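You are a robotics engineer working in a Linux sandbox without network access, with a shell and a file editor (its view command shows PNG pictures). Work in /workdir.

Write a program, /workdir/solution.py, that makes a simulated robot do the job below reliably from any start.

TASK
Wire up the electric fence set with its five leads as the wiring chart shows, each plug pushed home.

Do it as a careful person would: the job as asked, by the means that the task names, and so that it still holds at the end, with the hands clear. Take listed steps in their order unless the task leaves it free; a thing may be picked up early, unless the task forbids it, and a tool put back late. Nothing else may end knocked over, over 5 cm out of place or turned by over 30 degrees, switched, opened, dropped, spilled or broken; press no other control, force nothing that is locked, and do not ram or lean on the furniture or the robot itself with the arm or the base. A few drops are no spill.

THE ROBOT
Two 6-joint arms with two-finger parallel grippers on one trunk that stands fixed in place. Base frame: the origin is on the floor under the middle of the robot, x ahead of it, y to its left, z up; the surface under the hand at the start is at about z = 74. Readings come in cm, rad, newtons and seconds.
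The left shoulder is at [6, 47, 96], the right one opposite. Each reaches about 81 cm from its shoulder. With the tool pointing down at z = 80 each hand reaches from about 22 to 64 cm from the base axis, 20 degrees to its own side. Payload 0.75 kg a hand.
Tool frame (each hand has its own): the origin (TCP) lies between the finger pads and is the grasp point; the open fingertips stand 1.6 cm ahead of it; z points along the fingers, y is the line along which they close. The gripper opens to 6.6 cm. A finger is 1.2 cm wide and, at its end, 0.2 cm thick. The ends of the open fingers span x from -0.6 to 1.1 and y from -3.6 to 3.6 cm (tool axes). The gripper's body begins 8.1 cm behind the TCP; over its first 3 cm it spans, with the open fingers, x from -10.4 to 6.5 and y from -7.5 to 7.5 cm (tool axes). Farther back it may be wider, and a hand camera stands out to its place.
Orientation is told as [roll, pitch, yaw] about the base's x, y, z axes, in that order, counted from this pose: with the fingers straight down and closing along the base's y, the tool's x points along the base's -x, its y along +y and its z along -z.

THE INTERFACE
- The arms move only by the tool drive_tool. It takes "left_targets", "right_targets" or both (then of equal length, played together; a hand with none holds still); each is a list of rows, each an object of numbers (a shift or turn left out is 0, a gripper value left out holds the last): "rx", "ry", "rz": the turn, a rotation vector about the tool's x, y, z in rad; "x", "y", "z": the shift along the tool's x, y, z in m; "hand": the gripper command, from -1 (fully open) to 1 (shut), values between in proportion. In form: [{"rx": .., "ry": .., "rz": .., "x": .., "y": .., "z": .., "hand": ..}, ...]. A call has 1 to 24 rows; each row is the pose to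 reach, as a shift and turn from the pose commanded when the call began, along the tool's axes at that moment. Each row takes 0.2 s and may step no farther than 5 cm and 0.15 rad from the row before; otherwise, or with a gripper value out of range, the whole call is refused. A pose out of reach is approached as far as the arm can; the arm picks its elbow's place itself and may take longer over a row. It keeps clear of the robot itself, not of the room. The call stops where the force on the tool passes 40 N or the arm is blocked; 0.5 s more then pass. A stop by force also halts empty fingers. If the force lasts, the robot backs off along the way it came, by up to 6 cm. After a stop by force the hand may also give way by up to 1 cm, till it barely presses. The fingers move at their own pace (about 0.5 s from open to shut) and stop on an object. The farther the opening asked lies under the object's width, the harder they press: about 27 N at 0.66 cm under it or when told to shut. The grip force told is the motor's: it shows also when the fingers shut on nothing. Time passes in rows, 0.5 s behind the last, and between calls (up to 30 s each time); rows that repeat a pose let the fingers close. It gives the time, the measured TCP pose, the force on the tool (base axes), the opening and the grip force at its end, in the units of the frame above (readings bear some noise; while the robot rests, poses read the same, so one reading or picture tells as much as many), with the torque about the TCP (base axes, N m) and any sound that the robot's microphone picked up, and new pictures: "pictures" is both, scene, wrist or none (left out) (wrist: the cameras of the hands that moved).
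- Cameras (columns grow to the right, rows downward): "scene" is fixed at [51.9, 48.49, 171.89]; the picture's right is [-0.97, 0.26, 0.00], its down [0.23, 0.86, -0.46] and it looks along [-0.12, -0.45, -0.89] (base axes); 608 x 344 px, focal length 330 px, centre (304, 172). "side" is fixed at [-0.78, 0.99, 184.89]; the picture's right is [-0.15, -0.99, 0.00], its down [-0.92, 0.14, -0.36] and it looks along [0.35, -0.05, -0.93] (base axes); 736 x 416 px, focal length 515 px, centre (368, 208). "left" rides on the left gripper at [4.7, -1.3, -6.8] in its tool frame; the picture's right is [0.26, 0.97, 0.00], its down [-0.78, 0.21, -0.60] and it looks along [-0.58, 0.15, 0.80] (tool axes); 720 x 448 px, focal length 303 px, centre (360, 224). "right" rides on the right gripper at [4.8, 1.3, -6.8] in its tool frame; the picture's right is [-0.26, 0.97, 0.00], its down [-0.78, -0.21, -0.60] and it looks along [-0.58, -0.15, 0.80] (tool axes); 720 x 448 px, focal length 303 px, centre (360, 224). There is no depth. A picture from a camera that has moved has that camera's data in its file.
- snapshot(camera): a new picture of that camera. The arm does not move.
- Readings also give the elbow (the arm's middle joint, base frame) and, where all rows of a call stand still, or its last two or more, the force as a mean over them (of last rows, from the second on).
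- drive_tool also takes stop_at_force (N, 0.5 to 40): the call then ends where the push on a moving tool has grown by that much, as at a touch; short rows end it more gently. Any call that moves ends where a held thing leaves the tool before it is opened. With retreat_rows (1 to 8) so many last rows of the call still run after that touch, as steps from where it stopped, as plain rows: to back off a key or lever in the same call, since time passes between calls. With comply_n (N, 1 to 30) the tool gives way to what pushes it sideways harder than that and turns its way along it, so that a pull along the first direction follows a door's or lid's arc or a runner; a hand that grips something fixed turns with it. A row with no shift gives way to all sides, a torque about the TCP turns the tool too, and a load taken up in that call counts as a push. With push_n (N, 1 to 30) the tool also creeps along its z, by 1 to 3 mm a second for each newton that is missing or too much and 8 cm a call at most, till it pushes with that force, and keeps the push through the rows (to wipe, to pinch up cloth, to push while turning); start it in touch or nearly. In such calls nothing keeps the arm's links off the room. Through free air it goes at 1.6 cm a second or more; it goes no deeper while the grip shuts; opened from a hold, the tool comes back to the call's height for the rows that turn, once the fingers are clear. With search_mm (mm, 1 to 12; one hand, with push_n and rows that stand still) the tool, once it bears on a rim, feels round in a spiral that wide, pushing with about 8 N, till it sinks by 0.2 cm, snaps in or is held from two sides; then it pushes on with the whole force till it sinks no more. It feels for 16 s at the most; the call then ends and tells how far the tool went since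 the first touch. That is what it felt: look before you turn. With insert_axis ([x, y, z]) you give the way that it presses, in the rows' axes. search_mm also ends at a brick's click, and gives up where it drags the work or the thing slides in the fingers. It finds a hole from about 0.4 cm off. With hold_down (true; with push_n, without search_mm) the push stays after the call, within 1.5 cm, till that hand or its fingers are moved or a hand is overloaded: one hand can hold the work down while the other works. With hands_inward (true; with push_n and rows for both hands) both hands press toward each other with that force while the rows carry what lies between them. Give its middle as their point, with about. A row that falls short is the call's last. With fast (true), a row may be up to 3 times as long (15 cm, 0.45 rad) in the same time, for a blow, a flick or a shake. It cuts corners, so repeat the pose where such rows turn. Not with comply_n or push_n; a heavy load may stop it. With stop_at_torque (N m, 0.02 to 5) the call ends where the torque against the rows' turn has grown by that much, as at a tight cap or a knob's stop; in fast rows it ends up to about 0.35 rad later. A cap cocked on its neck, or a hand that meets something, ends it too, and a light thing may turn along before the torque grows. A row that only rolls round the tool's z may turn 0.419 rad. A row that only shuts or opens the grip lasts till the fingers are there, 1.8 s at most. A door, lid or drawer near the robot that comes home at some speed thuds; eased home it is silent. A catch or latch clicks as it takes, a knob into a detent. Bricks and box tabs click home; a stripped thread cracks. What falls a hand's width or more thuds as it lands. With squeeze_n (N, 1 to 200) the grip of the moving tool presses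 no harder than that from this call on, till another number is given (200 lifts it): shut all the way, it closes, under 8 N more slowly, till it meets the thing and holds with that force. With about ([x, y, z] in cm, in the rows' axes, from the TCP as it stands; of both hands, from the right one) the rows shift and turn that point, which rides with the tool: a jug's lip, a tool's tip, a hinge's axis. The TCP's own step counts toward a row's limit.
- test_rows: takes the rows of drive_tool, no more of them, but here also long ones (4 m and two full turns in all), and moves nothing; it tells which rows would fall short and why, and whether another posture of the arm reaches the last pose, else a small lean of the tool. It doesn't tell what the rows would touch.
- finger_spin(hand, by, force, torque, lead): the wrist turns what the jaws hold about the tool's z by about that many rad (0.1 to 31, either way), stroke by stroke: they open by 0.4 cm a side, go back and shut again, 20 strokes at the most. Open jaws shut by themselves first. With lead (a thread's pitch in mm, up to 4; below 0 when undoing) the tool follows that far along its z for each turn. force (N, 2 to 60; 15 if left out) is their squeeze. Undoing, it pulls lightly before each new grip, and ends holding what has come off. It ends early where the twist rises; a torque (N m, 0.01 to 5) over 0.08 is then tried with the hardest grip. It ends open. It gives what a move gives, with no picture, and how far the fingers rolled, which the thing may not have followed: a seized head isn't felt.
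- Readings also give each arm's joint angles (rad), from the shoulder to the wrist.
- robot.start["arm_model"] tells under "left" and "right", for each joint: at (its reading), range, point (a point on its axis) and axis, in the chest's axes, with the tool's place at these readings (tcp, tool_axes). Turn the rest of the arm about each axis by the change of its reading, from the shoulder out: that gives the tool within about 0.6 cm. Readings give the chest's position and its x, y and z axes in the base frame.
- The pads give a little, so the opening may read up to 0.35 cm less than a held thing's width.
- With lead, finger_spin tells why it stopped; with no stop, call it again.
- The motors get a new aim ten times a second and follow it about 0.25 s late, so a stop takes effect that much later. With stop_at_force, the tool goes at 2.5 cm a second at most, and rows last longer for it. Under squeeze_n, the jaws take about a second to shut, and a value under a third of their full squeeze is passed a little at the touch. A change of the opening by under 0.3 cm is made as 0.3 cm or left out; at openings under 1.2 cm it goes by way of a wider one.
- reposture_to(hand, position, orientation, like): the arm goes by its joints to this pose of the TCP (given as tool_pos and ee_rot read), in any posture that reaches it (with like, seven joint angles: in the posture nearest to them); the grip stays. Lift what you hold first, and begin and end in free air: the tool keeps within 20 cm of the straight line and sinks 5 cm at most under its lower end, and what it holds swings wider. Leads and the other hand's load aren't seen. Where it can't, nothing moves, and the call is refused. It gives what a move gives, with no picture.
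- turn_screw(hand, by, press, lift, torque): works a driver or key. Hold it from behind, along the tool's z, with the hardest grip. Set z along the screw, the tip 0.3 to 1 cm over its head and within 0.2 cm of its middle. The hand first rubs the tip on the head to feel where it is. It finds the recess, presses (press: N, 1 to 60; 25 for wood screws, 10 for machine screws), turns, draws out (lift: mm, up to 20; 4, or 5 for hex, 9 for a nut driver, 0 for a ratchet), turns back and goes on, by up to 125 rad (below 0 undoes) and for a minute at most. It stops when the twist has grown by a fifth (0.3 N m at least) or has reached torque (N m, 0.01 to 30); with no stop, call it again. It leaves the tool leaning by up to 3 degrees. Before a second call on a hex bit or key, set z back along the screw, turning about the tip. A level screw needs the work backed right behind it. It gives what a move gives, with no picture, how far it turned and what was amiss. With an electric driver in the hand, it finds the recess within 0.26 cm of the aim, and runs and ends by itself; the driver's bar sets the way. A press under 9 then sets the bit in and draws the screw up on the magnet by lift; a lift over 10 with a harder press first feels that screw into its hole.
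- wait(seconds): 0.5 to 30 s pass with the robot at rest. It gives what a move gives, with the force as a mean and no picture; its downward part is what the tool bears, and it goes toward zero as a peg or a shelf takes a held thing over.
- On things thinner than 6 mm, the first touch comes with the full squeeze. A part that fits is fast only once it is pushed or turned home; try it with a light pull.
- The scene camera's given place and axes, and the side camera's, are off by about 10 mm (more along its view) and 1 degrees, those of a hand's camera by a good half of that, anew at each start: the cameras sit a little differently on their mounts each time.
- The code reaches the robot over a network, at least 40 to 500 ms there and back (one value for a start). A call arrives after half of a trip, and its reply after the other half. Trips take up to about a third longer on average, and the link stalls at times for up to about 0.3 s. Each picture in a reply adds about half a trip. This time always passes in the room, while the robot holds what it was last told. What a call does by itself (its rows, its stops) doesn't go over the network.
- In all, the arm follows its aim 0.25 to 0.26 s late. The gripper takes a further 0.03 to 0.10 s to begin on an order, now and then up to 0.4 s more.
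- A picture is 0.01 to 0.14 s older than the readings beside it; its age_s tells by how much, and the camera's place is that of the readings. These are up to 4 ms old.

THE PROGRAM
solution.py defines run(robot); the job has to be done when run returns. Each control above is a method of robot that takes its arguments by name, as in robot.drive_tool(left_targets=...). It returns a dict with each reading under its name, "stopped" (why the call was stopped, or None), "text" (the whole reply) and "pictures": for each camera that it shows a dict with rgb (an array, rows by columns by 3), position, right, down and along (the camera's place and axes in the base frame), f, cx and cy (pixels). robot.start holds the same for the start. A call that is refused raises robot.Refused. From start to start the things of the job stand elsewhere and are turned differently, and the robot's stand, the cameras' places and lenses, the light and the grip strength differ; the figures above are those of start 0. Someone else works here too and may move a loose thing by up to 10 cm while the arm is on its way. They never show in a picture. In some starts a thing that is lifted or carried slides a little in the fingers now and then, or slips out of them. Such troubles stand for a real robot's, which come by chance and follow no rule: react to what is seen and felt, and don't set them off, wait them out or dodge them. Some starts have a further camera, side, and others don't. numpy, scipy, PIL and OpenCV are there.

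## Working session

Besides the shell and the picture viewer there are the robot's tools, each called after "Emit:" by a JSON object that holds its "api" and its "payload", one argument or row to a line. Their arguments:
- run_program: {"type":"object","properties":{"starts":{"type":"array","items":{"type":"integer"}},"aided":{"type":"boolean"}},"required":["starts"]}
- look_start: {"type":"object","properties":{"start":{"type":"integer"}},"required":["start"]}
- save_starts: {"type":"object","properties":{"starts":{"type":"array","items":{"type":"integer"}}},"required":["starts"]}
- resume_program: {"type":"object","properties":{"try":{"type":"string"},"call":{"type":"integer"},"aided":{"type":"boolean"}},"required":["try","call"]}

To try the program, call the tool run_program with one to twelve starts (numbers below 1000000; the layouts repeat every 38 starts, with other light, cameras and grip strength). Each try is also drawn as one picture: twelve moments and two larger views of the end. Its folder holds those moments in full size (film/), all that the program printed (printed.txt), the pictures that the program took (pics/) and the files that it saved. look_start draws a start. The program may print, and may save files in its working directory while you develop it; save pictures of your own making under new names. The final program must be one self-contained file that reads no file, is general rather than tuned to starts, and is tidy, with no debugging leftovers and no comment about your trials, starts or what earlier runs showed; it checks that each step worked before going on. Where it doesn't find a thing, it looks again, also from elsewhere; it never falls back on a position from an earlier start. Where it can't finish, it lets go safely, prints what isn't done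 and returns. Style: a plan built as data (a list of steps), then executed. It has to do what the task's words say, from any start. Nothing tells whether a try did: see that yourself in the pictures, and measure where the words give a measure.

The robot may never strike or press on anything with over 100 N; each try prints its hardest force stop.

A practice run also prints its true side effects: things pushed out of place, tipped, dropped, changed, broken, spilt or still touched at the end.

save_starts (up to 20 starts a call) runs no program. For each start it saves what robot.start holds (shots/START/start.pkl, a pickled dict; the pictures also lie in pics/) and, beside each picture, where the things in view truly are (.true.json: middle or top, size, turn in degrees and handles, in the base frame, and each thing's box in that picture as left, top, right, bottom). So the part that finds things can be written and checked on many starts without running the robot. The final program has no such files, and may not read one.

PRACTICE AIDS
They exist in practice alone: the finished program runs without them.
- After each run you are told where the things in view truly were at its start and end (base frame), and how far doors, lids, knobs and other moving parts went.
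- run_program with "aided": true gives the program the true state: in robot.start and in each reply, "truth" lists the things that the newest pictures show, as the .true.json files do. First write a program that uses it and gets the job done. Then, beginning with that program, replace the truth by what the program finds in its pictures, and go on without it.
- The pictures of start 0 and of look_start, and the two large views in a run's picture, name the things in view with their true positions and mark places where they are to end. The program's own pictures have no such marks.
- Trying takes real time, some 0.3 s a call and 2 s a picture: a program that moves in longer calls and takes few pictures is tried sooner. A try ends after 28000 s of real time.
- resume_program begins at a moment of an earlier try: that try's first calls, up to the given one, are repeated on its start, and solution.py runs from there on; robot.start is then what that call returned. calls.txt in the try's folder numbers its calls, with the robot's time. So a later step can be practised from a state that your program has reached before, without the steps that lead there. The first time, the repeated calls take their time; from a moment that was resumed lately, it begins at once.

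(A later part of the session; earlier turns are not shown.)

```bash
cd /workdir; cat src/p2.py
```

```text
# ------------------------------------------------------------------- pictures and outline fitting


class View:
    """One picture of a hand camera, placed in the base frame.

    faint is the brightness gradient at which an edge counts half.
    """

    def __init__(self, picture, arm, faint):
        given = np.array([picture["right"], picture["down"], picture["along"]], float).T
        self.tool_place, self.tool_axes, self.opening = arm.place, arm.axes, arm.opening
        self.axes = arm.twist @ Rotation.from_matrix(given).as_matrix()
        self.place = (arm.place + arm.twist @ (np.array(picture["position"]) - arm.place)
                      + arm.axes @ arm.mount)
        self.focal = picture["f"]
        self.centre = np.array([picture["cx"], picture["cy"]]) - 0.5
        self.image = cv2.GaussianBlur(picture["rgb"].astype(np.float32), (0, 0), 0.7)
        self.size = np.array(self.image.shape[1::-1])
        self.faint, self.edge_maps = faint, {}

    def project(self, points):
        local = (points - self.place) @ self.axes
        return local[..., :2] / np.maximum(local[..., 2:], 0.5) * self.focal + self.centre

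    def inside(self, pixels):
        return ((pixels >= 1) & (pixels <= self.size - 2)).all(-1)

    @staticmethod
    def sample(image, pixels):
        flat = pixels.reshape(-1, pixels.shape[-2], 2).astype(np.float32)
        values = cv2.remap(image, flat[..., 0], flat[..., 1], cv2.INTER_LINEAR,
                           borderMode=cv2.BORDER_REPLICATE)
        return values.reshape(pixels.shape[:-1] + image.shape[2:])

    def plan_view(self, height, low, high, step):
        """The picture as a map of a level plane: colours, their places, and which are in view."""
        x, y = np.meshgrid(np.arange(low[0], high[0], step), np.arange(low[1], high[1], step),
                           indexing="ij")
        places = np.dstack([x, y, np.full(x.shape, height)])
        pixels = self.project(places)
        free = self.sample(self.past_fingers(), pixels) > 0
        return self.sample(self.image, pixels), places, self.inside(pixels) & free

    def past_fingers(self):
        """A mask of the pixels that the fingers leave free."""
        mask = np.ones(self.image.shape[:2], np.uint8)
        for side in (-1, 1):
            corners = finger_corners(self.opening, side, (0, 5.5))
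            pixels = self.project(self.tool_place + corners @ self.tool_axes.T)
            cv2.fillConvexPoly(mask, cv2.convexHull(pixels.astype(np.int32)), 0)
        return cv2.erode(mask, np.ones((5, 5)))

    def outline(self, points, tangents):
        """Pixels and normals of outline points."""
        pixels = self.project(points)
        along = unit(self.project(points + 0.01 * tangents) - pixels + 1e-9)
        return pixels, np.stack([along[..., 1], -along[..., 0]], -1)

    def support(self, outline, blur=0.7):
        """For each outline point, how well an edge of its direction shows there (-1 to 1)."""
        if blur not in self.edge_maps:
            gx, gy = (cv2.Sobel(self.image, -1, *order) / 8 for order in ((1, 0), (0, 1)))
            xx, xy, yy = (gx * gx).sum(2), (gx * gy).sum(2), (gy * gy).sum(2)
            doubled = np.dstack([xx - yy, 2 * xy]) / (xx + yy + self.faint**2)[..., None]
            self.edge_maps[blur] = cv2.GaussianBlur(doubled, (0, 0), blur)
        pixels, normals = self.outline(*outline)
        found, nx, ny = self.sample(self.edge_maps[blur], pixels), normals[..., 0], normals[..., 1]
        agreement = found[..., 0] * (nx * nx - ny * ny) + found[..., 1] * 2 * nx * ny
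        return agreement * self.inside(pixels)

    def nearest_edges(self, pixels, normals, reach):
        """Offset and strength of the best edge across each outline point."""
        offsets = np.arange(-reach - 1, reach + 1.01, 0.25)
        profile = self.sample(self.image, pixels[:, None] + offsets[:, None] * normals[:, None])
        strength, offsets = norm(profile[:, 4:] - profile[:, :-4]), offsets[2:-2]
        middle = strength[:, 1:-1]
        peak = (middle >= strength[:, 2:]) & (middle > strength[:, :-2])
        merit = np.sqrt(middle) * peak * np.exp(-0.5 * (offsets[1:-1] / reach) ** 2)
        rows, best = np.arange(len(pixels)), np.clip(merit.argmax(1) + 1, 2, len(offsets) - 3)
        before, top, after = (strength[rows, best + k] for k in (-2, 0, 2))
        fine = np.clip(0.5 * (before - after) / np.minimum(before - 2 * top + after, -1e-3), -1, 1)
        return offsets[best] + 0.5 * fine, top * (merit.max(1) > 0) * self.inside(pixels)


def search_outline(views, model, spread, count=500, seed=0):
    """Coarse search for the parameters at which model(parameters, view) lies on edges."""
    random, spread = np.random.default_rng(seed), np.array(spread)
    trials = random.normal(0, 1, (3 * count, len(spread))) * spread
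    trials[0] = 0
    for blur in (3, 2, 2, 1.5, 1, 1, 0.7):
        merit = np.mean([view.support(model(trials, view), blur).mean(-1) for view in views], 0)
        merit -= 0.004 * ((trials / spread) ** 2).sum(1)
        best = trials[np.argsort(-merit)[:count // 20]]
        one, other = best[random.integers(len(best), size=(2, count))]
        trials = (best.repeat(20, 0) + 0.5 * (one - other) * random.random((count, 1))
                  + random.normal(0, 0.02, one.shape) * spread)
        trials[0] = best[0]
    return trials[0]


def fit_outline(views, model, start, spread, reaches=(4, 3, 2, 2, 1.5, 1.5)):
    """Robust fit of a model's outline to the edges near it. Gives parameters and their support."""
    values, prior = np.array(start, float), 1 / np.array(spread) ** 2
    for reach in reaches:
        offsets, strengths, slopes = [], [], []
        for view in views:
            points, tangents = model(values + 1e-4 * np.eye(len(values) + 1, len(values)), view)
            pixels, normals = view.outline(points[-1], tangents[-1])
            offset, strength = view.nearest_edges(pixels, normals, reach)
            offsets.append(offset)
            strengths.append(strength / (1.25 * view.faint))
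            slopes.append(((view.project(points[:-1]) - pixels) * normals).sum(-1).T / 1e-4)
        offset, strength, slope = map(np.concatenate, (offsets, strengths, slopes))
        step = np.zeros(len(values))
        for power in (1, 1, 2, 2, 2, 2):
            miss = (offset - slope @ step) / (reach / 4)
            weight = strength**2 / (strength**2 + 1) / (1 + miss**2) ** power / 0.4**2
            step = np.linalg.solve(slope.T @ (weight[:, None] * slope) + np.diag(prior),
                                   slope.T @ (weight * offset) - prior * values)
        values = values + step
    return values, np.mean([view.support(model(values[None], view)).mean() for view in views])


# ------------------------------------------------------------------------------ camera and fingers

FINGER_END, FINGER_MIDDLE, FINGER_HALF_WIDTH = 1.6, 0.25, 0.48  # tool z and x of a fingertip


def finger_corners(opening, side, depths):
    """The corners of one finger's cross-sections at some depths behind its tip (tool axes)."""
    return np.array([[FINGER_MIDDLE + edge * (FINGER_HALF_WIDTH + 0.21 * depth),
                      side * (opening / 2 - 0.02 + (0.26 + 0.44 * depth if outer else 0.05 * depth)),
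                      FINGER_END - depth] for depth in depths for outer in (0, 1) for edge in (1, -1)])


def finger_outline(shift, view):
    """The outline of both fingertips for a camera that sits off by shift (tool axes)."""
    camera = (view.place - view.tool_place) @ view.tool_axes
    edges = []
    for side in (-1, 1):
        corners = finger_corners(view.opening, side, (0, 3))
        inner_face_shows = side * camera[1] < 0 or view.opening > 5
        pairs = ((2, 6), (0, 1), (1, 5)) if inner_face_shows else ((2, 6),)
        edges += [(corners[i], corners[j] - corners[i]) for i, j in pairs]
    share = np.linspace(0.08, 0.92, 14)[:, None]
    points = np.vstack([start + share * run for start, run in edges])
    tangents = np.vstack([np.tile(run, (len(share), 1)) for _, run in edges]) @ view.tool_axes.T
    points = view.tool_place + (points - shift[:, None]) @ view.tool_axes.T
    return points, np.broadcast_to(tangents, points.shape)


def find_camera_mount(views):
    """Where the camera truly sits, from the fingertips at several openings, and the support."""
    spread = (0.45, 0.35, 0.55)
    return fit_outline(views, finger_outline, search_outline(views, finger_outline, spread), spread)


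# ------------------------------------------------------------------------------------ the board

TABLE, SOCKET_TOP = 74.0, 80.22
RING_RADIUS, HOLE_RADIUS = 1.11, 0.366
# The sockets from the robot's left to its right: name, distance along the row, and the warmth
# (red less blue, over their sum) of the box that carries it.
SOCKETS = [
    ("PAINEL SOL", 0.0, 0.05), ("BATERIA 12 V", 10.5, 0.05),
    ("REGULADOR SOL", 21.3, -0.45), ("REGULADOR BAT", 26.5, -0.45), ("REGULADOR CARGA", 31.7, -0.45),
    ("ELETRIFICADOR 12 V", 40.8, 0.7), ("ELETRIFICADOR CERCA", 47.5, 0.7),
    ("ELETRIFICADOR TERRA", 53.2, 0.7), ("TESTE CERCA", 64.0, 0.12), ("TESTE TERRA", 70.0, 0.12),
]
SOCKET_NAMES, ROW, BOX_WARMTH = (np.array(column) for column in zip(*SOCKETS))


def socket_row(board):
    """The sockets' places for a board at (x, y of the first socket, turn)."""
    return np.array([board[0], board[1], SOCKET_TOP]) + np.outer(ROW, heading(board[2] - np.pi / 2))


def find_dark_dots(view, height, low, high):
    """Places and merits of what looks like a socket's hole on a level plane, the best first."""
    colours, places, seen = view.plan_view(height, low, high, 0.1)
    grey = cv2.GaussianBlur((colours.min(2) + colours.mean(2)) / 2, (0, 0), 0.8)
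    reach = norm(np.moveaxis(np.mgrid[-12:13, -12:13], 0, -1))
    ring = ((reach > 6.5) & (reach < 8.5)).astype(np.uint8)
    darkest, brightest = cv2.erode(grey, ring), cv2.dilate(grey, ring)
    merit = (darkest - grey - 0.5 * (brightest - darkest)) / (brightest + 30) * seen
    peaks = np.argwhere((merit == cv2.dilate(merit, np.ones((15, 15)))) & (merit > 0.06))
    peaks = tuple(peaks[np.argsort(-merit[tuple(peaks.T)])[:16]].T)
    return places[peaks], merit[peaks]


def colour_around(view, centres, radius):
    """The median colour on a level circle round each centre."""
    circle = radius * heading(np.linspace(0, 2 * np.pi, 16, endpoint=False))
    return np.median(view.sample(view.image, view.project(centres[..., None, :] + circle)), -2)


def identify_sockets(view):
    """Which socket shows at which pixel, from the row's spacing and the boxes' colours."""
    spots, merit = find_dark_dots(view, SOCKET_TOP, (42, -62), (70, 45))
    if len(spots) < 4:
        return {}
    red, _, blue = colour_around(view, spots, 1.6).T
    off_colour = (red - blue) / (red + blue + 20) - BOX_WARMTH[:, None]
    vote = np.minimum(merit / 0.25, 1) * (0.2 + np.exp(-(off_colour / 0.3) ** 2))
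    best, found = 3.5, {}
    for a, b in itertools.permutations(spots, 2):
        if a[1] - b[1] < 8 or abs(a[0] - b[0]) > 0.2 * (a[1] - b[1]):
            continue
        for i, j in itertools.combinations(range(len(ROW)), 2):
            stretch = np.log(norm(a - b) / (ROW[j] - ROW[i]))
            if abs(stretch) > 0.2:
                continue
            miss = norm((a + np.outer((ROW - ROW[i]) / (ROW[j] - ROW[i]), b - a))[:, None] - spots)
            total = (np.exp(-0.5 * (miss / 0.6) ** 2) * vote).max(1).sum() - 20 * stretch**2
            if total > best:
                best = total
                found = {k: view.project(spots[row.argmin()])
                         for k, row in enumerate(miss) if row.min() < 1.1}
    return found


def fit_board(sightings):
    """The board's place and each arm's twist, from (side, view, sockets seen in it)."""
    sides = sorted({side for side, _, _ in sightings})

    def misses(values):
        row, twists = socket_row(values[:3]), values[3:3 + 3 * len(sides)].reshape(-1, 3)
        slack = values[3 + 3 * len(sides):].reshape(-1, 6)
        result = [values[2:3] / 0.02, twists.ravel() / 0.05, (slack / ([0.3] * 3 + [0.01] * 3)).ravel()]
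        for (side, view, seen), own in zip(sightings, slack):
            turn = rotation(twists[sides.index(side)] + own[3:])
            places = view.tool_place + (row[list(seen)] - view.tool_place - own[:3]) @ turn
            result.append((view.project(places) - list(seen.values())).ravel())
        return np.concatenate(result)

    start = np.r_[53, 27, np.zeros(1 + 3 * len(sides) + 6 * len(sightings))]
    values = least_squares(misses, least_squares(misses, start).x, loss="soft_l1", f_scale=2).x
    return values[:3], {side: rotation(values[3 + 3 * k:6 + 3 * k]) for k, side in enumerate(sides)}


def ring_outline(centre, normal):
    """The rim of a socket's ring and of its dark hole."""
    angles = np.r_[np.arange(48) / 48, np.arange(24) / 24][:, None] * 2 * np.pi
    radius, height = np.repeat([[RING_RADIUS, 0], [HOLE_RADIUS, 0.035]], [48, 24], 0).T[..., None]
    first = unit(np.cross(normal, Y_AXIS))[..., None, :]
    second = np.cross(normal[..., None, :], first)
    outward = np.cos(angles) * first + np.sin(angles) * second
    points = centre[..., None, :] + height * normal[..., None, :] + radius * outward
    return points, np.cos(angles) * second - np.sin(angles) * first


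def find_ring(view, centre, spread):
    """A socket's centre and normal near the given centre, and the merit of the find."""
    spread = np.r_[spread, 0.03, 0.03]

    def model(values, _):
        return ring_outline(centre + values[:, :3], tilted(Z_AXIS, values[:, 3:]))

    def fitted(start):
        values, support = fit_outline([view], model, start, spread)
        found = centre + values[:3]
        hole, ring = (colour_around(view, found, radius).mean() for radius in (0.15, 0.75))
        log("     ring candidate", found, "support %.2f dark %.2f" % (support, 1 - hole / (ring + 10)))  #D
        merit = support * np.clip(2 - 2 * hole / (ring + 10), 0, 1)
        return found, tilted(Z_AXIS, values[3:]), merit

    reach = np.minimum(5 * spread[:2], (4, np.diff(ROW).min() / 2))
    dots, _ = find_dark_dots(view, centre[2], centre[:2] - reach - 1, centre[:2] + reach + 1)
    starts = [np.r_[shift, 0, 0] for shift in dots - centre if (abs(shift[:2]) < reach).all()][:2]
    starts.append(search_outline([view], model, spread * [1, 1, 0.3, 0.3, 0.3]))
    return max(map(fitted, starts), key=lambda result: result[2])


# ------------------------------------------------------------------------------------ the plugs

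PIN_LENGTH, PIN_RADIUS, BODY_LENGTH, BODY_RADIUS, BOOT_LENGTH = 2.99, 0.309, 2.585, 0.685, 1.0
DIPS = (0, 0.45, 0.9)  # the slants at which a loose plug is looked for
# hue and its tolerance in degrees, and the least saturation
HUES = {"yellow": (56, 20, 0.22), "blue": (220, 22, 0.3), "red": (1, 14, 0.45), "green": (120, 45, 0.25)}


@dataclass
class Plug:
    """front is where the pin leaves the body; axis points to the pin's tip."""
    front: np.ndarray
    axis: np.ndarray
    merit: float = 0.0
    seen_from: np.ndarray = None

    def at(self, distance):
        return self.front + distance * self.axis

    @property
    def middle(self):
        return self.at(-BODY_LENGTH / 2)

    @property
    def rear(self):
        return self.at(-BODY_LENGTH - BOOT_LENGTH)

    @property
    def tip(self):
        return self.at(PIN_LENGTH)

    @property
    def dip(self):
        return np.arcsin(-self.axis[2])

    @property
    def plane(self):
        """The normal of the plane through the axis and the camera that saw it."""
        return unit(np.cross(self.middle - self.seen_from, self.axis))

    @property
    def floor(self):
        """The height of its lowest point."""
        return min(self.middle[2] - BODY_RADIUS, self.at(PIN_LENGTH - PIN_RADIUS)[2] - PIN_RADIUS)


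def plug_outline(front, axis, camera):
    """The outline of pin, body and boot as seen from camera, for any array of poses."""
    front, axis = front[..., None, :], axis[..., None, :]
    ahead = dot(camera - front, axis)
    toward = camera - front - ahead * axis
    distance, toward = norm(toward)[..., None], unit(toward)
    across = np.cross(axis, toward)
    boot = np.linspace(0.2, 0.85, 5)
    along = np.r_[np.linspace(0.15, PIN_LENGTH - 0.42, 16), np.linspace(-0.15, 0.15 - BODY_LENGTH, 16),
                  -BODY_LENGTH - boot * BOOT_LENGTH][:, None]
    radius = np.r_[[PIN_RADIUS] * 16, [BODY_RADIUS] * 16, 0.4 - 0.13 * boot][:, None]
    lean = np.minimum(radius / distance, 1)
    parts = [(front + along * axis + radius * (lean * toward + side * np.sqrt(1 - lean**2) * across),
              axis + 0 * along) for side in (-1, 1)]
    angles = np.linspace(-1, 1, 10)[:, None]
    for at, faces_camera in ((0, ahead > 0), (-BODY_LENGTH, ahead < -BODY_LENGTH)):
        rim = np.where(faces_camera, -toward, toward)
        parts.append((front + at * axis + BODY_RADIUS * (np.cos(angles) * rim + np.sin(angles) * across),
                      np.cos(angles) * across - np.sin(angles) * rim))
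    ball = front + (PIN_LENGTH - PIN_RADIUS) * axis
    onward = np.cross(across, unit(camera - ball))
    parts.append((ball + PIN_RADIUS * (np.cos(angles) * -onward + np.sin(angles) * across),
                  np.cos(angles) * across + np.sin(angles) * onward))
    return tuple(np.concatenate(part, -2) for part in zip(*parts))


def fit_plug(view, plug, across, spread, seeds=0):
    """A plug's pose near the given one, with its support as merit.

    spread: shift along the axis, across it (the given way) and the third way; tilt both ways.
    """
    third = unit(np.cross(plug.axis, across))
    frame = np.array([plug.axis, np.cross(third, plug.axis), third])

    def pose(values):
        return plug.front + values[..., :3] @ frame, unit(plug.axis + values[..., 3:] @ frame[1:])

    def model(values, _):
        return plug_outline(*pose(values), view.place)

    starts = [np.zeros(5)] + [search_outline([view], model, spread, seed=seed) for seed in range(seeds)]
    values, support = max((fit_outline([view], model, start, spread) for start in starts),
                          key=lambda result: result[1])
    return Plug(*pose(values), support, view.place)


def likeness(colours, seen, colour):
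    """How much each pixel looks like a plug's colour, like its grey pin and like its black boot."""
    hue, saturation, value = np.moveaxis(cv2.cvtColor(colours / 255, cv2.COLOR_RGB2HSV), -1, 0)
    wood = seen & (hue > 12) & (hue < 48) & (saturation > 0.15)
    tint, light = (np.median(part[wood]) if wood.any() else 0.5 for part in (saturation, value))
    grey = np.clip((0.8 - saturation / tint) / 0.25, 0, 1)
    black = grey * np.clip((0.7 - value / light) / 0.12, 0, 1)
    if colour == "black":
        return black, grey, black
    middle, tolerance, least = HUES[colour]
    off = abs((hue - middle + 180) % 360 - 180) / tolerance
    body = np.clip((1 - off) / 0.35, 0, 1) * np.clip((saturation - least) / 0.1 + 0.5, 0, 1)
    return body, grey, black


class ColourMap:
    """A picture as a map of where plugs of one colour may lie, at one height."""
    STEP = 0.125

    def __init__(self, view, colour, low, high, height):
        self.view, self.height = view, height
        colours, self.places, seen = view.plan_view(height, low - 5, high + 5, self.STEP)
        body, self.grey, self.black = np.float32(likeness(colours, seen, colour)) * seen
        gaps = cv2.getStructuringElement(cv2.MORPH_ELLIPSE, (7, 7))
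        self.body, self.seen = cv2.morphologyEx(body, cv2.MORPH_CLOSE, gaps), np.float32(seen)
        self.within = ((self.places[..., :2] >= low) & (self.places[..., :2] <= high)).all(-1)

    def blobs(self):
        """The middles of patches of the colour that are about as large as a plug's body."""
        near, far = (cv2.GaussianBlur(self.body, (0, 0), cm / self.STEP) for cm in (0.45, 1.2))
        blob = near - far
        peaks = (blob == cv2.dilate(blob, np.ones((17, 17)))) & (blob > 0.25) & self.within
        return self.places[peaks][np.argsort(-blob[peaks])[:6]]

    def merit(self, fronts, axes):
        """How well the colours suit plugs in these poses; 0 where they do not."""
        camera = self.view.place
        sides = unit(np.cross(fronts - camera, axes))

        def mean(image, alongs, acrosses=(0,)):
            along, across = grid(alongs, acrosses).T[..., None]
            rays = fronts[:, None] + along * axes[:, None] + across * sides[:, None] - camera
            spots = camera + rays * (self.height - camera[2]) / np.minimum(rays[..., 2:], -0.1)
            return View.sample(image, (spots - self.places[0, 0])[..., 1::-1] / self.STEP).mean(1)

        length, pin = np.linspace(-2.4, -0.25, 6), np.linspace(0.9, 2.7, 6)
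        body = mean(self.body, length, (-0.45, 0, 0.45)) - mean(self.body, length, (-1.2, 1.2))
        metal = mean(self.grey, pin, (-0.15, 0.15)) - mean(self.grey, pin, (-0.9, 0.9))
        cord = mean(self.body, pin) + mean(self.body, (3.6, 4.0))
        in_view = mean(self.seen, np.linspace(-3, 2, 6), (-0.7, 0.7)) > 0.7
        merit = body + 0.5 * metal - 0.25 * cord + 0.2 * mean(self.black, (-3.0, -3.3))
        return merit * (in_view & (body > 0.45) & (metal - 0.4 * cord > 0.1))


def find_plugs(view, colour, low, high, floor=TABLE, dips=DIPS):
    """The plugs of a colour within a rectangle, the most certain first.

    A plug lies level on the floor, or its cord holds it up at a slant with the pin on the floor.
    """
    colours = ColourMap(view, colour, low, high, floor + BODY_RADIUS)
    turn, slide, sway = grid(np.radians(range(0, 360, 6)), np.linspace(-0.9, 0.9, 7),
                             (-0.15, 0, 0.15)).T[..., None]

    def readings(blob, dip):
        ray = blob - view.place
        axes = np.cos(dip) * heading(turn[:, 0]) - np.sin(dip) * Z_AXIS
        sides = unit(np.cross(ray, axes))
        middle = blob + ray / ray[2] * max(0, 4 * np.sin(dip) - 0.4)
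        fronts = middle + (slide + BODY_LENGTH / 2) * axes + sway * sides
        merits = colours.merit(fronts, axes)
        reversed_ones = np.cos(turn[:, 0] - turn[merits.argmax()]) < 0
        for k in {merits.argmax(), (merits * reversed_ones).argmax()}:
            if merits[k] > 0.75 * merits.max():
                spread = (0.4, 0.3, 0.3 + 1.2 * dip, 0.12, 0.06 + 0.25 * dip)
                plug = fit_plug(view, Plug(fronts[k], axes[k]), sides[k], spread, 1)
                merit = colours.merit(plug.front[None], plug.axis[None])[0]
                log("     candidate", colour, plug.middle, plug.axis, "dip %.2f colour %.2f support %.2f" % (dip, merit, plug.merit))  #D
                if plug.merit > 0.27 and merit > 0 and abs(plug.dip - dip) < 0.4:
                    yield replace(plug, merit=plug.merit * merit * (1 - 0.2 * dip))

    plugs = []
    for blob in colours.blobs():
        plugs += by_merit(plug for dip in dips for plug in readings(blob, dip))[:1]
    return distinct(plugs)


def by_merit(plugs):
    return sorted(plugs, key=lambda plug: -plug.merit)


def distinct(plugs):
    """The most certain of each group of sightings of one plug."""
    kept = []
    for plug in by_merit(plugs):
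        if all(norm((plug.middle - other.middle)[:2]) > 4 for other in kept):
            kept.append(plug)
    return kept
```

```bash
cd /workdir; cat src/p3.py src/p4.py
```

```text
# ------------------------------------------------------------------------------------- one arm

FULL_OPENING = 6.6


class Trouble(Exception):
    """A step did not work; the message says what was seen or felt."""


class Arm:
    """An arm with its camera. Poses are true ones: the readings, corrected by what was seen."""

    def __init__(self, robot, side):
        self.robot, self.side = robot, side
        self.twist = np.eye(3)      # turns the tool's axes as read into the true ones
        self.mount = np.zeros(3)    # the camera's true place less the given one, in tool axes
        self.snaps = 0              # how many snaps were heard during this arm's moves
        self.read(robot.start)
        self.aim = self.joints      # the commanded posture

    def read(self, reply):
        self.reply = reply
        self.place = np.array(reply[self.side + "_tool_pos"], float)
        turn = Rotation.from_euler("xyz", reply[self.side + "_ee_rot"]).as_matrix()
        self.axes_read = turn @ FINGERS_DOWN
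        self.opening = reply[self.side + "_gripper_width"]
        self.force = np.array(reply[self.side + "_wrist_force"], float)
        joints = np.delete(np.array(reply[self.side + "_joint angles"], float), 2)
        place, axes, _ = forward(self.side, joints)
        self.joints = joints + self.joint_step(joints, self.place - place,
                                               rotation_vector(self.axes_read @ axes.T))

    @property
    def axes(self):
        return self.twist @ self.axes_read

    @property
    def holds_plug(self):
        return 1.0 < self.opening < 1.5 and self.reply[self.side + "_finger_force"] > 5

    def locate(self, point):
        """Where a point of the tool is."""
        return self.place + self.axes @ point

    def posture(self, place, axes):
        return inverse(self.side, np.asarray(place, float), self.twist.T @ axes)

    def joint_step(self, joints, shift, turn, point=np.zeros(3)):
        """The small change of posture that shifts a tool point and turns the tool as asked."""
        weight = np.array([50, 50, 50, 250, 250, 250])
        slope = weight[:, None] * jacobian(self.side, joints, point)
        return np.linalg.solve(slope.T @ slope + 400 * np.eye(6),
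                               slope.T @ (weight * np.r_[shift, turn]))

    def send(self, postures, opening=None, picture=False, **options):
        """Commands postures, one a row. Tells whether all of them were carried out."""
        for first in range(0, len(postures), 24):
            chunk = np.array(postures[first:first + 24])
            origin, frame, _ = forward(self.side, self.aim)
            places, axes, _ = forward(self.side, chunk)
            moves = np.hstack([(places - origin) @ frame / 100, rotation_vector(frame.T @ axes)])
            rows = [dict(zip(("x", "y", "z", "rx", "ry", "rz"), move)) for move in moves.tolist()]
            if opening is not None:
                rows = [dict(row, hand=1 - 2 * opening / FULL_OPENING) for row in rows]
            wanted = "wrist" if picture and first + 24 >= len(postures) else "none"
            try:
                self.read(self.robot.drive_tool(**{self.side + "_targets": rows}, pictures=wanted,
                                                **options))
            except self.robot.Refused as refusal:
                raise Trouble(f"the {self.side} arm refused a move: {refusal}") from refusal
            self.snaps += "snap" in self.reply["text"].partition("heard:")[2]
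            self.aim = chunk[-1]
            log_call(self, len(rows), options)  #D
            if self.reply["stopped"] or "out of reach" in self.reply["text"]:
                self.aim = self.joints
                return False
        return True

    def follow(self, path, pace=3.0, settle=0, **options):
        """Goes along a fine path of postures, leading each joint by its play.

        pace is the largest step of a row. What a joint lags beyond its play at the end is the
        arm's sag, and is left out of the next move.
        """
        start, lead, rows = self.joints, self.aim - self.joints, []
        places, axes, _ = forward(self.side, np.array(path))
        turns = norm(rotation_vector(axes[1:] @ np.swapaxes(axes[:-1], 1, 2)))
        steps = abs(np.diff(path, axis=0))
        size = np.max([norm(np.diff(places, axis=0)) / pace, turns / 0.11, steps.max(1) / 0.16], 0)
        along = np.r_[0, np.cumsum(size + 1e-9)]
        marks = np.linspace(0, along[-1], int(along[-1]) + 2)
        knots = np.array([np.interp(marks, along, joint) for joint in np.transpose(path)]).T
        for before, knot in zip(knots, knots[1:]):
            lead = np.where(abs(knot - before) > 7e-4, np.sign(knot - before) * JOINT_PLAY, lead)
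            rows.append(knot + lead)
        if not self.send(rows + rows[-1:] * settle, **options):
            return False
        moved = self.joints - start
        lag = np.where(abs(moved) > 0.004, np.sign(moved), self.aim - self.joints)
        lag = np.clip(lag, -JOINT_PLAY, JOINT_PLAY)
        self.aim = self.joints + np.where(steps.sum(0) > 0.03, lead, lag)
        return True

    def line(self, place, axes=None, start=None):
        """Postures along a straight, evenly turning way of the tool."""
        joints = self.joints if start is None else start
        origin, frame, _ = forward(self.side, joints)
        turn = np.zeros(3) if axes is None else rotation_vector(self.twist.T @ axes @ frame.T)
        count = 2 + int(norm(place - origin) / 0.7 + norm(turn) / 0.04)
        path = [joints]
        for share in np.linspace(0, 1, count + 1)[1:]:
            here, now, _ = forward(self.side, path[-1])
            shift = origin + share * (place - origin) - here
            rest = rotation_vector(rotation(share * turn) @ frame @ now.T)
            path.append(path[-1] + self.joint_step(path[-1], shift, rest))

    def move(self, place, axes=None, within=np.inf, **options):
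        """Goes straight to a pose, and makes up for it if it ends farther off than within."""
        for _ in range(3):
            if not self.follow(self.line(place, axes), **options):
                return False
            if norm(self.place - place) < within:
                break
        return True

    def nudge(self, point, shift, **options):
        """One small step of a tool point, with hardly any turn."""
        step = self.joint_step(self.joints, shift, np.zeros(3), point)
        return self.follow([self.joints, self.joints + step], **options)

    def grip(self, opening, rows=3, **options):
        """Sets the fingers; a stop by force halts them, so the order may have to be repeated."""
        return any(self.send([self.aim] * rows, opening, **options) for _ in range(3))

    def relax(self):
        """Takes the command back to where the arm is, so that it presses on nothing."""
        self.send([self.joints])

    def push_down(self, force, rows):
        """Pushes straight down with a force, giving way to the sides."""
        self.send([self.aim] * rows, push_n=force, comply_n=1, insert_axis=(-self.axes[2]).tolist())
        downward = self.joint_step(self.joints, -Z_AXIS, np.zeros(3))
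        self.aim = self.joints + JOINT_PLAY * np.clip(downward / 0.01, -1, 1)

    def feel_down(self):
        """Feels round for a hole under what the hand holds."""
        self.send([self.aim] * 3, push_n=9, search_mm=3, insert_axis=(-self.axes[2]).tolist())
        self.aim = self.joints

    def view(self, faint=5.0):
        """What the hand camera sees now."""
        if self.side not in self.reply.get("pictures", {}):
            self.send([self.aim], picture=True)
        return View(self.reply["pictures"][self.side], self, faint)

    def view_in(self, reply):
        """An earlier reply's picture, placed by what is known of the camera now."""
        then = copy.copy(self)
        then.read(reply)
        return then.view()


# ------------------------------------------------------------------------------------- planning

PICK_OPENING, CAGE_OPENING, LOOK_OPENING = 2.8, 2.0, 1.3
GRIP_POINT = np.array([FINGER_MIDDLE, 0, 1.0])  # where a plug's axis is to cross the fingers
GRIP_BACK = 1.4  # how far behind the plug's front it is to cross them
CAMERA, SIGHT = np.array([4.7, 0, -6.8]), np.array([-0.28, 0, 0.96])  # a free line of sight
OUTWARD = {"left": 1, "right": -1}
BLOCKED = 1000.0  # the cost of what cannot be done

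GRIPPER = np.vstack([
    grid((-3, 3), np.linspace(-7.5, 7.5, 7), (-8.1, -10)),   # rails
    grid((-10.9, -8.6, -6.3), (-2.2, 0, 2.2), (-9.4, -13)),  # motor
    grid((4.7, 6.6), (-3.3, 0, 3.3), (-6, -8)),              # camera
    grid((-2.6, 2.6), (-3.8, 3.8), (-4.4,)),                 # roots of the fingers
    grid((-3, 3), (-3, 3), (-14, -18, -23)),                 # wrist
])
FINGERTIPS = grid((-0.1, 0.75), (-1.7, 1.7), (FINGER_END,))


@dataclass
class Grasp:
    """A way to take a plug: the angle from the fingers to the pin and the roll round the pin.

    Both may be arrays, for many grasps at once.
    """
    angle: float
    roll: float = 0.0
    cost: float = 0.0

    def down(self, plug):
        """The way across the plug along which the fingers go over it."""
        level = unit(np.cross(plug.axis, Z_AXIS) + 1e-9 * X_AXIS)
        roll = np.asarray(self.roll)[..., None]
        return np.cos(roll) * np.cross(plug.axis, level) - np.sin(roll) * level

    def pose(self, plug):
        """The tool's place and axes: the plug deep in the fingers, but these above its floor."""
        angle, down = np.asarray(self.angle)[..., None], self.down(plug)
        x = np.sin(angle) * plug.axis - np.cos(angle) * down
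        z = np.cos(angle) * plug.axis + np.sin(angle) * down
        axes = np.stack([x, np.cross(z, x), z], -1)
        place = plug.at(-GRIP_BACK) - axes @ GRIP_POINT
        lowest = place[..., 2:] + (axes[..., 2, :] @ FINGERTIPS.T).min(-1, keepdims=True)
        lift = np.maximum(0, plug.floor + 0.03 - lowest) / np.maximum(-down[..., 2:], 0.2)
        return place - lift * down, axes

    def hover(self, plug):
        place, axes = self.pose(plug)
        return place - 3.5 * axes[..., 2] + 1.5 * Z_AXIS, axes

    def held(self, plug):
        """The plug in the tool's frame."""
        place, axes = self.pose(plug)
        return Plug((plug.front - place) @ axes, plug.axis @ axes)


LEVELLING = Grasp(np.radians(52))
USUAL_HOLD = Grasp(np.radians(55)).held(Plug(np.zeros(3), X_AXIS))


def grip_back(held):
    """How far behind its front a held plug crosses the fingers."""
    return (held.front[0] - FINGER_MIDDLE) / held.axis[0]


def good_hold(held, slack=0.0):
    """Whether a plug lies in the fingers so that it can be seen and pushed home."""
    angle, back = np.degrees(np.arctan2(held.axis[0], held.axis[2])), grip_back(held)
    return (held.merit > 0.25 and 42 - 5 * slack < angle < 63 + 5 * slack
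            and 0.85 - 0.6 * slack < back < 2 + 0.3 * slack
            and held.at(-back)[2] < 1.45 + 0.2 * slack and held.tip[0] < 4.3 + 0.2 * slack)


class Room:
    """What the arms must keep clear of, and ways around it."""

    def __init__(self, board=(55, 27, 0)):
        self.sockets = dict(zip(SOCKET_NAMES, socket_row(board)))
        self.low, self.high = socket_row(board).min(0), socket_row(board).max(0)
        self.taken = set()  # the sockets with a plug in them

    def obstacles(self):
        far, low, high = 500, self.low, self.high
        boxes = [((-far, -far, 0), (far, far, TABLE)),
                 ((-far, -far, 0), (17.3, far, 85)),           # the robot's stand
                 ((high[0] + 8, -far, 0), (far, far, 102)),    # chart and solar panel
                 (low - [5.2, 5, 9], high + [5.2, 5, -5]),     # the board
                 (low - [3.7, 3.2, 9], high + [3.7, 3.2, 0])]  # the boxes
        boxes += [(self.sockets[name] - 0.8, self.sockets[name] + [0.8, 0.8, 5])
                  for name in self.taken]
        return np.array(boxes, float)

    def distance(self, points, skip_table=False):
        """The least distance of a set of points from the obstacles; negative inside one."""
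        boxes = self.obstacles()[int(skip_table):]
        out = np.maximum(boxes[:, 0] - points[..., None, :], points[..., None, :] - boxes[:, 1])
        return (norm(np.maximum(out, 0)) + np.minimum(out.max(-1), 0)).min((-1, -2))

    def clearance(self, arm, joints, extra=None):
        place, axes, elbow = forward(arm.side, joints)
        shape = GRIPPER if extra is None else np.vstack([GRIPPER, extra])
        points = place[..., None, :] + shape @ np.swapaxes(arm.twist @ axes, -1, -2)
        wrist = place - HAND * axes[..., 2]
        forearm = np.stack([wrist + share * (elbow - wrist) for share in (0, 0.3, 0.6)], -2)
        return np.minimum(self.distance(points), self.distance(forearm) - 3.5)

    def posture_cost(self, arm, joints):
        """High near the joints' limits, a stretched arm and obstacles."""
        room, joints = joint_room(joints), np.nan_to_num(joints)
        clearance, elbow = self.clearance(arm, joints), joints[..., 2]
        cost = (8 * np.maximum(0, 0.3 - room) + 6 * np.maximum(0, 0.8 - elbow)
                + 2 * np.maximum(0, 2 - clearance))
        return np.where((room > 0.06) & (clearance > 0.6) & (elbow > 0.33), cost, BLOCKED)

    def viewpoint(self, arm, target, distance, plane=None):
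        """A posture that shows a place from above, or from well outside a plane through it."""
        tilts = np.radians(grid(range(-50, 51, 10), range(-30, 41, 10), (0,)))
        axes = rotation(tilts) @ facing(-15 * OUTWARD[arm.side], 4)
        sights = axes @ SIGHT
        places = target - distance * sights - axes @ CAMERA
        postures = arm.posture(places, axes)
        rays = target - np.linspace(3, distance, 12)[:, None] * sights[:, None]
        costs = self.posture_cost(arm, postures) + 2 * norm(tilts)
        costs += 5 * (self.distance(rays, skip_table=True) < 0)
        costs += BLOCKED * ((places[:, 0] < 24) | (places[:, 2] < TABLE + 9))
        if plane is not None:
            costs += 12 * np.maximum(0, 0.6 - abs(sights @ plane))
        return postures[costs.argmin()], costs.min()

    def upright(self, arm, held, tip):
        """Postures that hold a plug upright with its tip at a place, and their costs."""
        yaws = np.arange(-42, 43, 7)
        axes = facing(0, -55)
        axes = about(2, np.radians(yaws)) @ turn_onto(axes @ held.axis, -Z_AXIS) @ axes
        postures = arm.posture(tip - axes @ held.tip, axes)
        return postures, self.posture_cost(arm, postures) + (yaws / 28) ** 2

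    def insertions(self, arm, held, socket):
        """Postures for the first look at a socket, and the costs of plugging in from them."""
        postures, costs = self.upright(arm, held, socket + [-5.5, 0, 2.5])
        seated, last_costs = self.upright(arm, held, socket - [0, 0, 1.5])
        return postures, np.maximum(costs, last_costs) + BLOCKED * (wrist_turn(postures, seated) > 2)

    def onward_cost(self, arm, postures, socket):
        """The cost of plugging in what is held in each of these postures."""
        ends, costs = self.insertions(arm, USUAL_HOLD, socket)
        return (costs + 0.25 * wrist_turn(postures[:, None], ends)).min(1)

    def grasp(self, arm, plug, socket=None):
        """The best grasp of a plug: for plugging it into socket or, with none, for moving it."""
        angles = (55, 60) if socket is not None else (80, 90, 70, 60, 100, 110, 120)
        rolls = [0] + [sign * roll for roll in (5, 10, 15, 22, 30, 45, 60, 80, 100) for sign in (1, -1)]
        angle, roll = np.radians(grid(angles, rolls)).T
        grasps = Grasp(angle, roll)
        place, axes = grasps.pose(plug)
        postures = np.array([arm.posture(place, axes), arm.posture(*grasps.hover(plug))])
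        costs = self.posture_cost(arm, postures).max(0) + 2 * abs(angle - angle[0]) + abs(roll)
        costs += BLOCKED * (wrist_turn(*postures) > 1.5)
        shallow = norm(place + axes @ GRIP_POINT - plug.at(-GRIP_BACK))
        costs += 12 * np.maximum(0, shallow - 0.12) + BLOCKED * (shallow > 0.5)
        tips = place[:, None] + FINGERTIPS @ np.swapaxes(axes, 1, 2)
        costs += 5 * np.maximum(0, 0.6 - self.distance(tips, skip_table=True))
        if socket is not None:
            costs += self.onward_cost(arm, postures[0], socket)
        best = costs.argmin()
        return Grasp(angle[best], roll[best], costs[best])

    def way(self, arm, goal, held=None, tether=None):
        """A clear path to a posture: straight there if that is free, otherwise higher up.

        tether is the place at which the held plug's cord is fast, and the cord's length.
        """
        extra = FINGERTIPS if held is None else np.vstack([FINGERTIPS, held.tip, held.rear])
        ends = np.array([arm.joints, goal])
        needed = min(2.0, self.clearance(arm, ends, extra).min() - 0.25)
        places, best = forward(arm.side, ends)[0], (-np.inf, None)
        for height in (0, 82, 86, 90, 95, 102):
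            first, last = (arm.line(np.r_[place[:2], max(place[2], height)], start=joints)
                           for place, joints in zip(places, ends))
            path = np.vstack([first, swing(arm.side, first[-1], last[-1]), last[::-1]])
            room = joint_room(path).min() - min(0.03, joint_room(ends).min() - 0.01)
            slack = min(self.clearance(arm, path, extra).min() - needed, 20 * room)
            if tether is not None:
                place, axes, _ = forward(arm.side, path)
                span = norm(place + arm.twist @ axes @ held.rear - tether[0])
                slack = min(slack, max(tether[1], span[0], span[-1]) + 0.3 - span.max())
            if slack >= 0:
                return path
            best = max(best, (slack, path), key=lambda entry: entry[0])
        if best[0] + needed < min(0.3, needed):
            raise Trouble("no clear way for the arm")
        return best[1]
```

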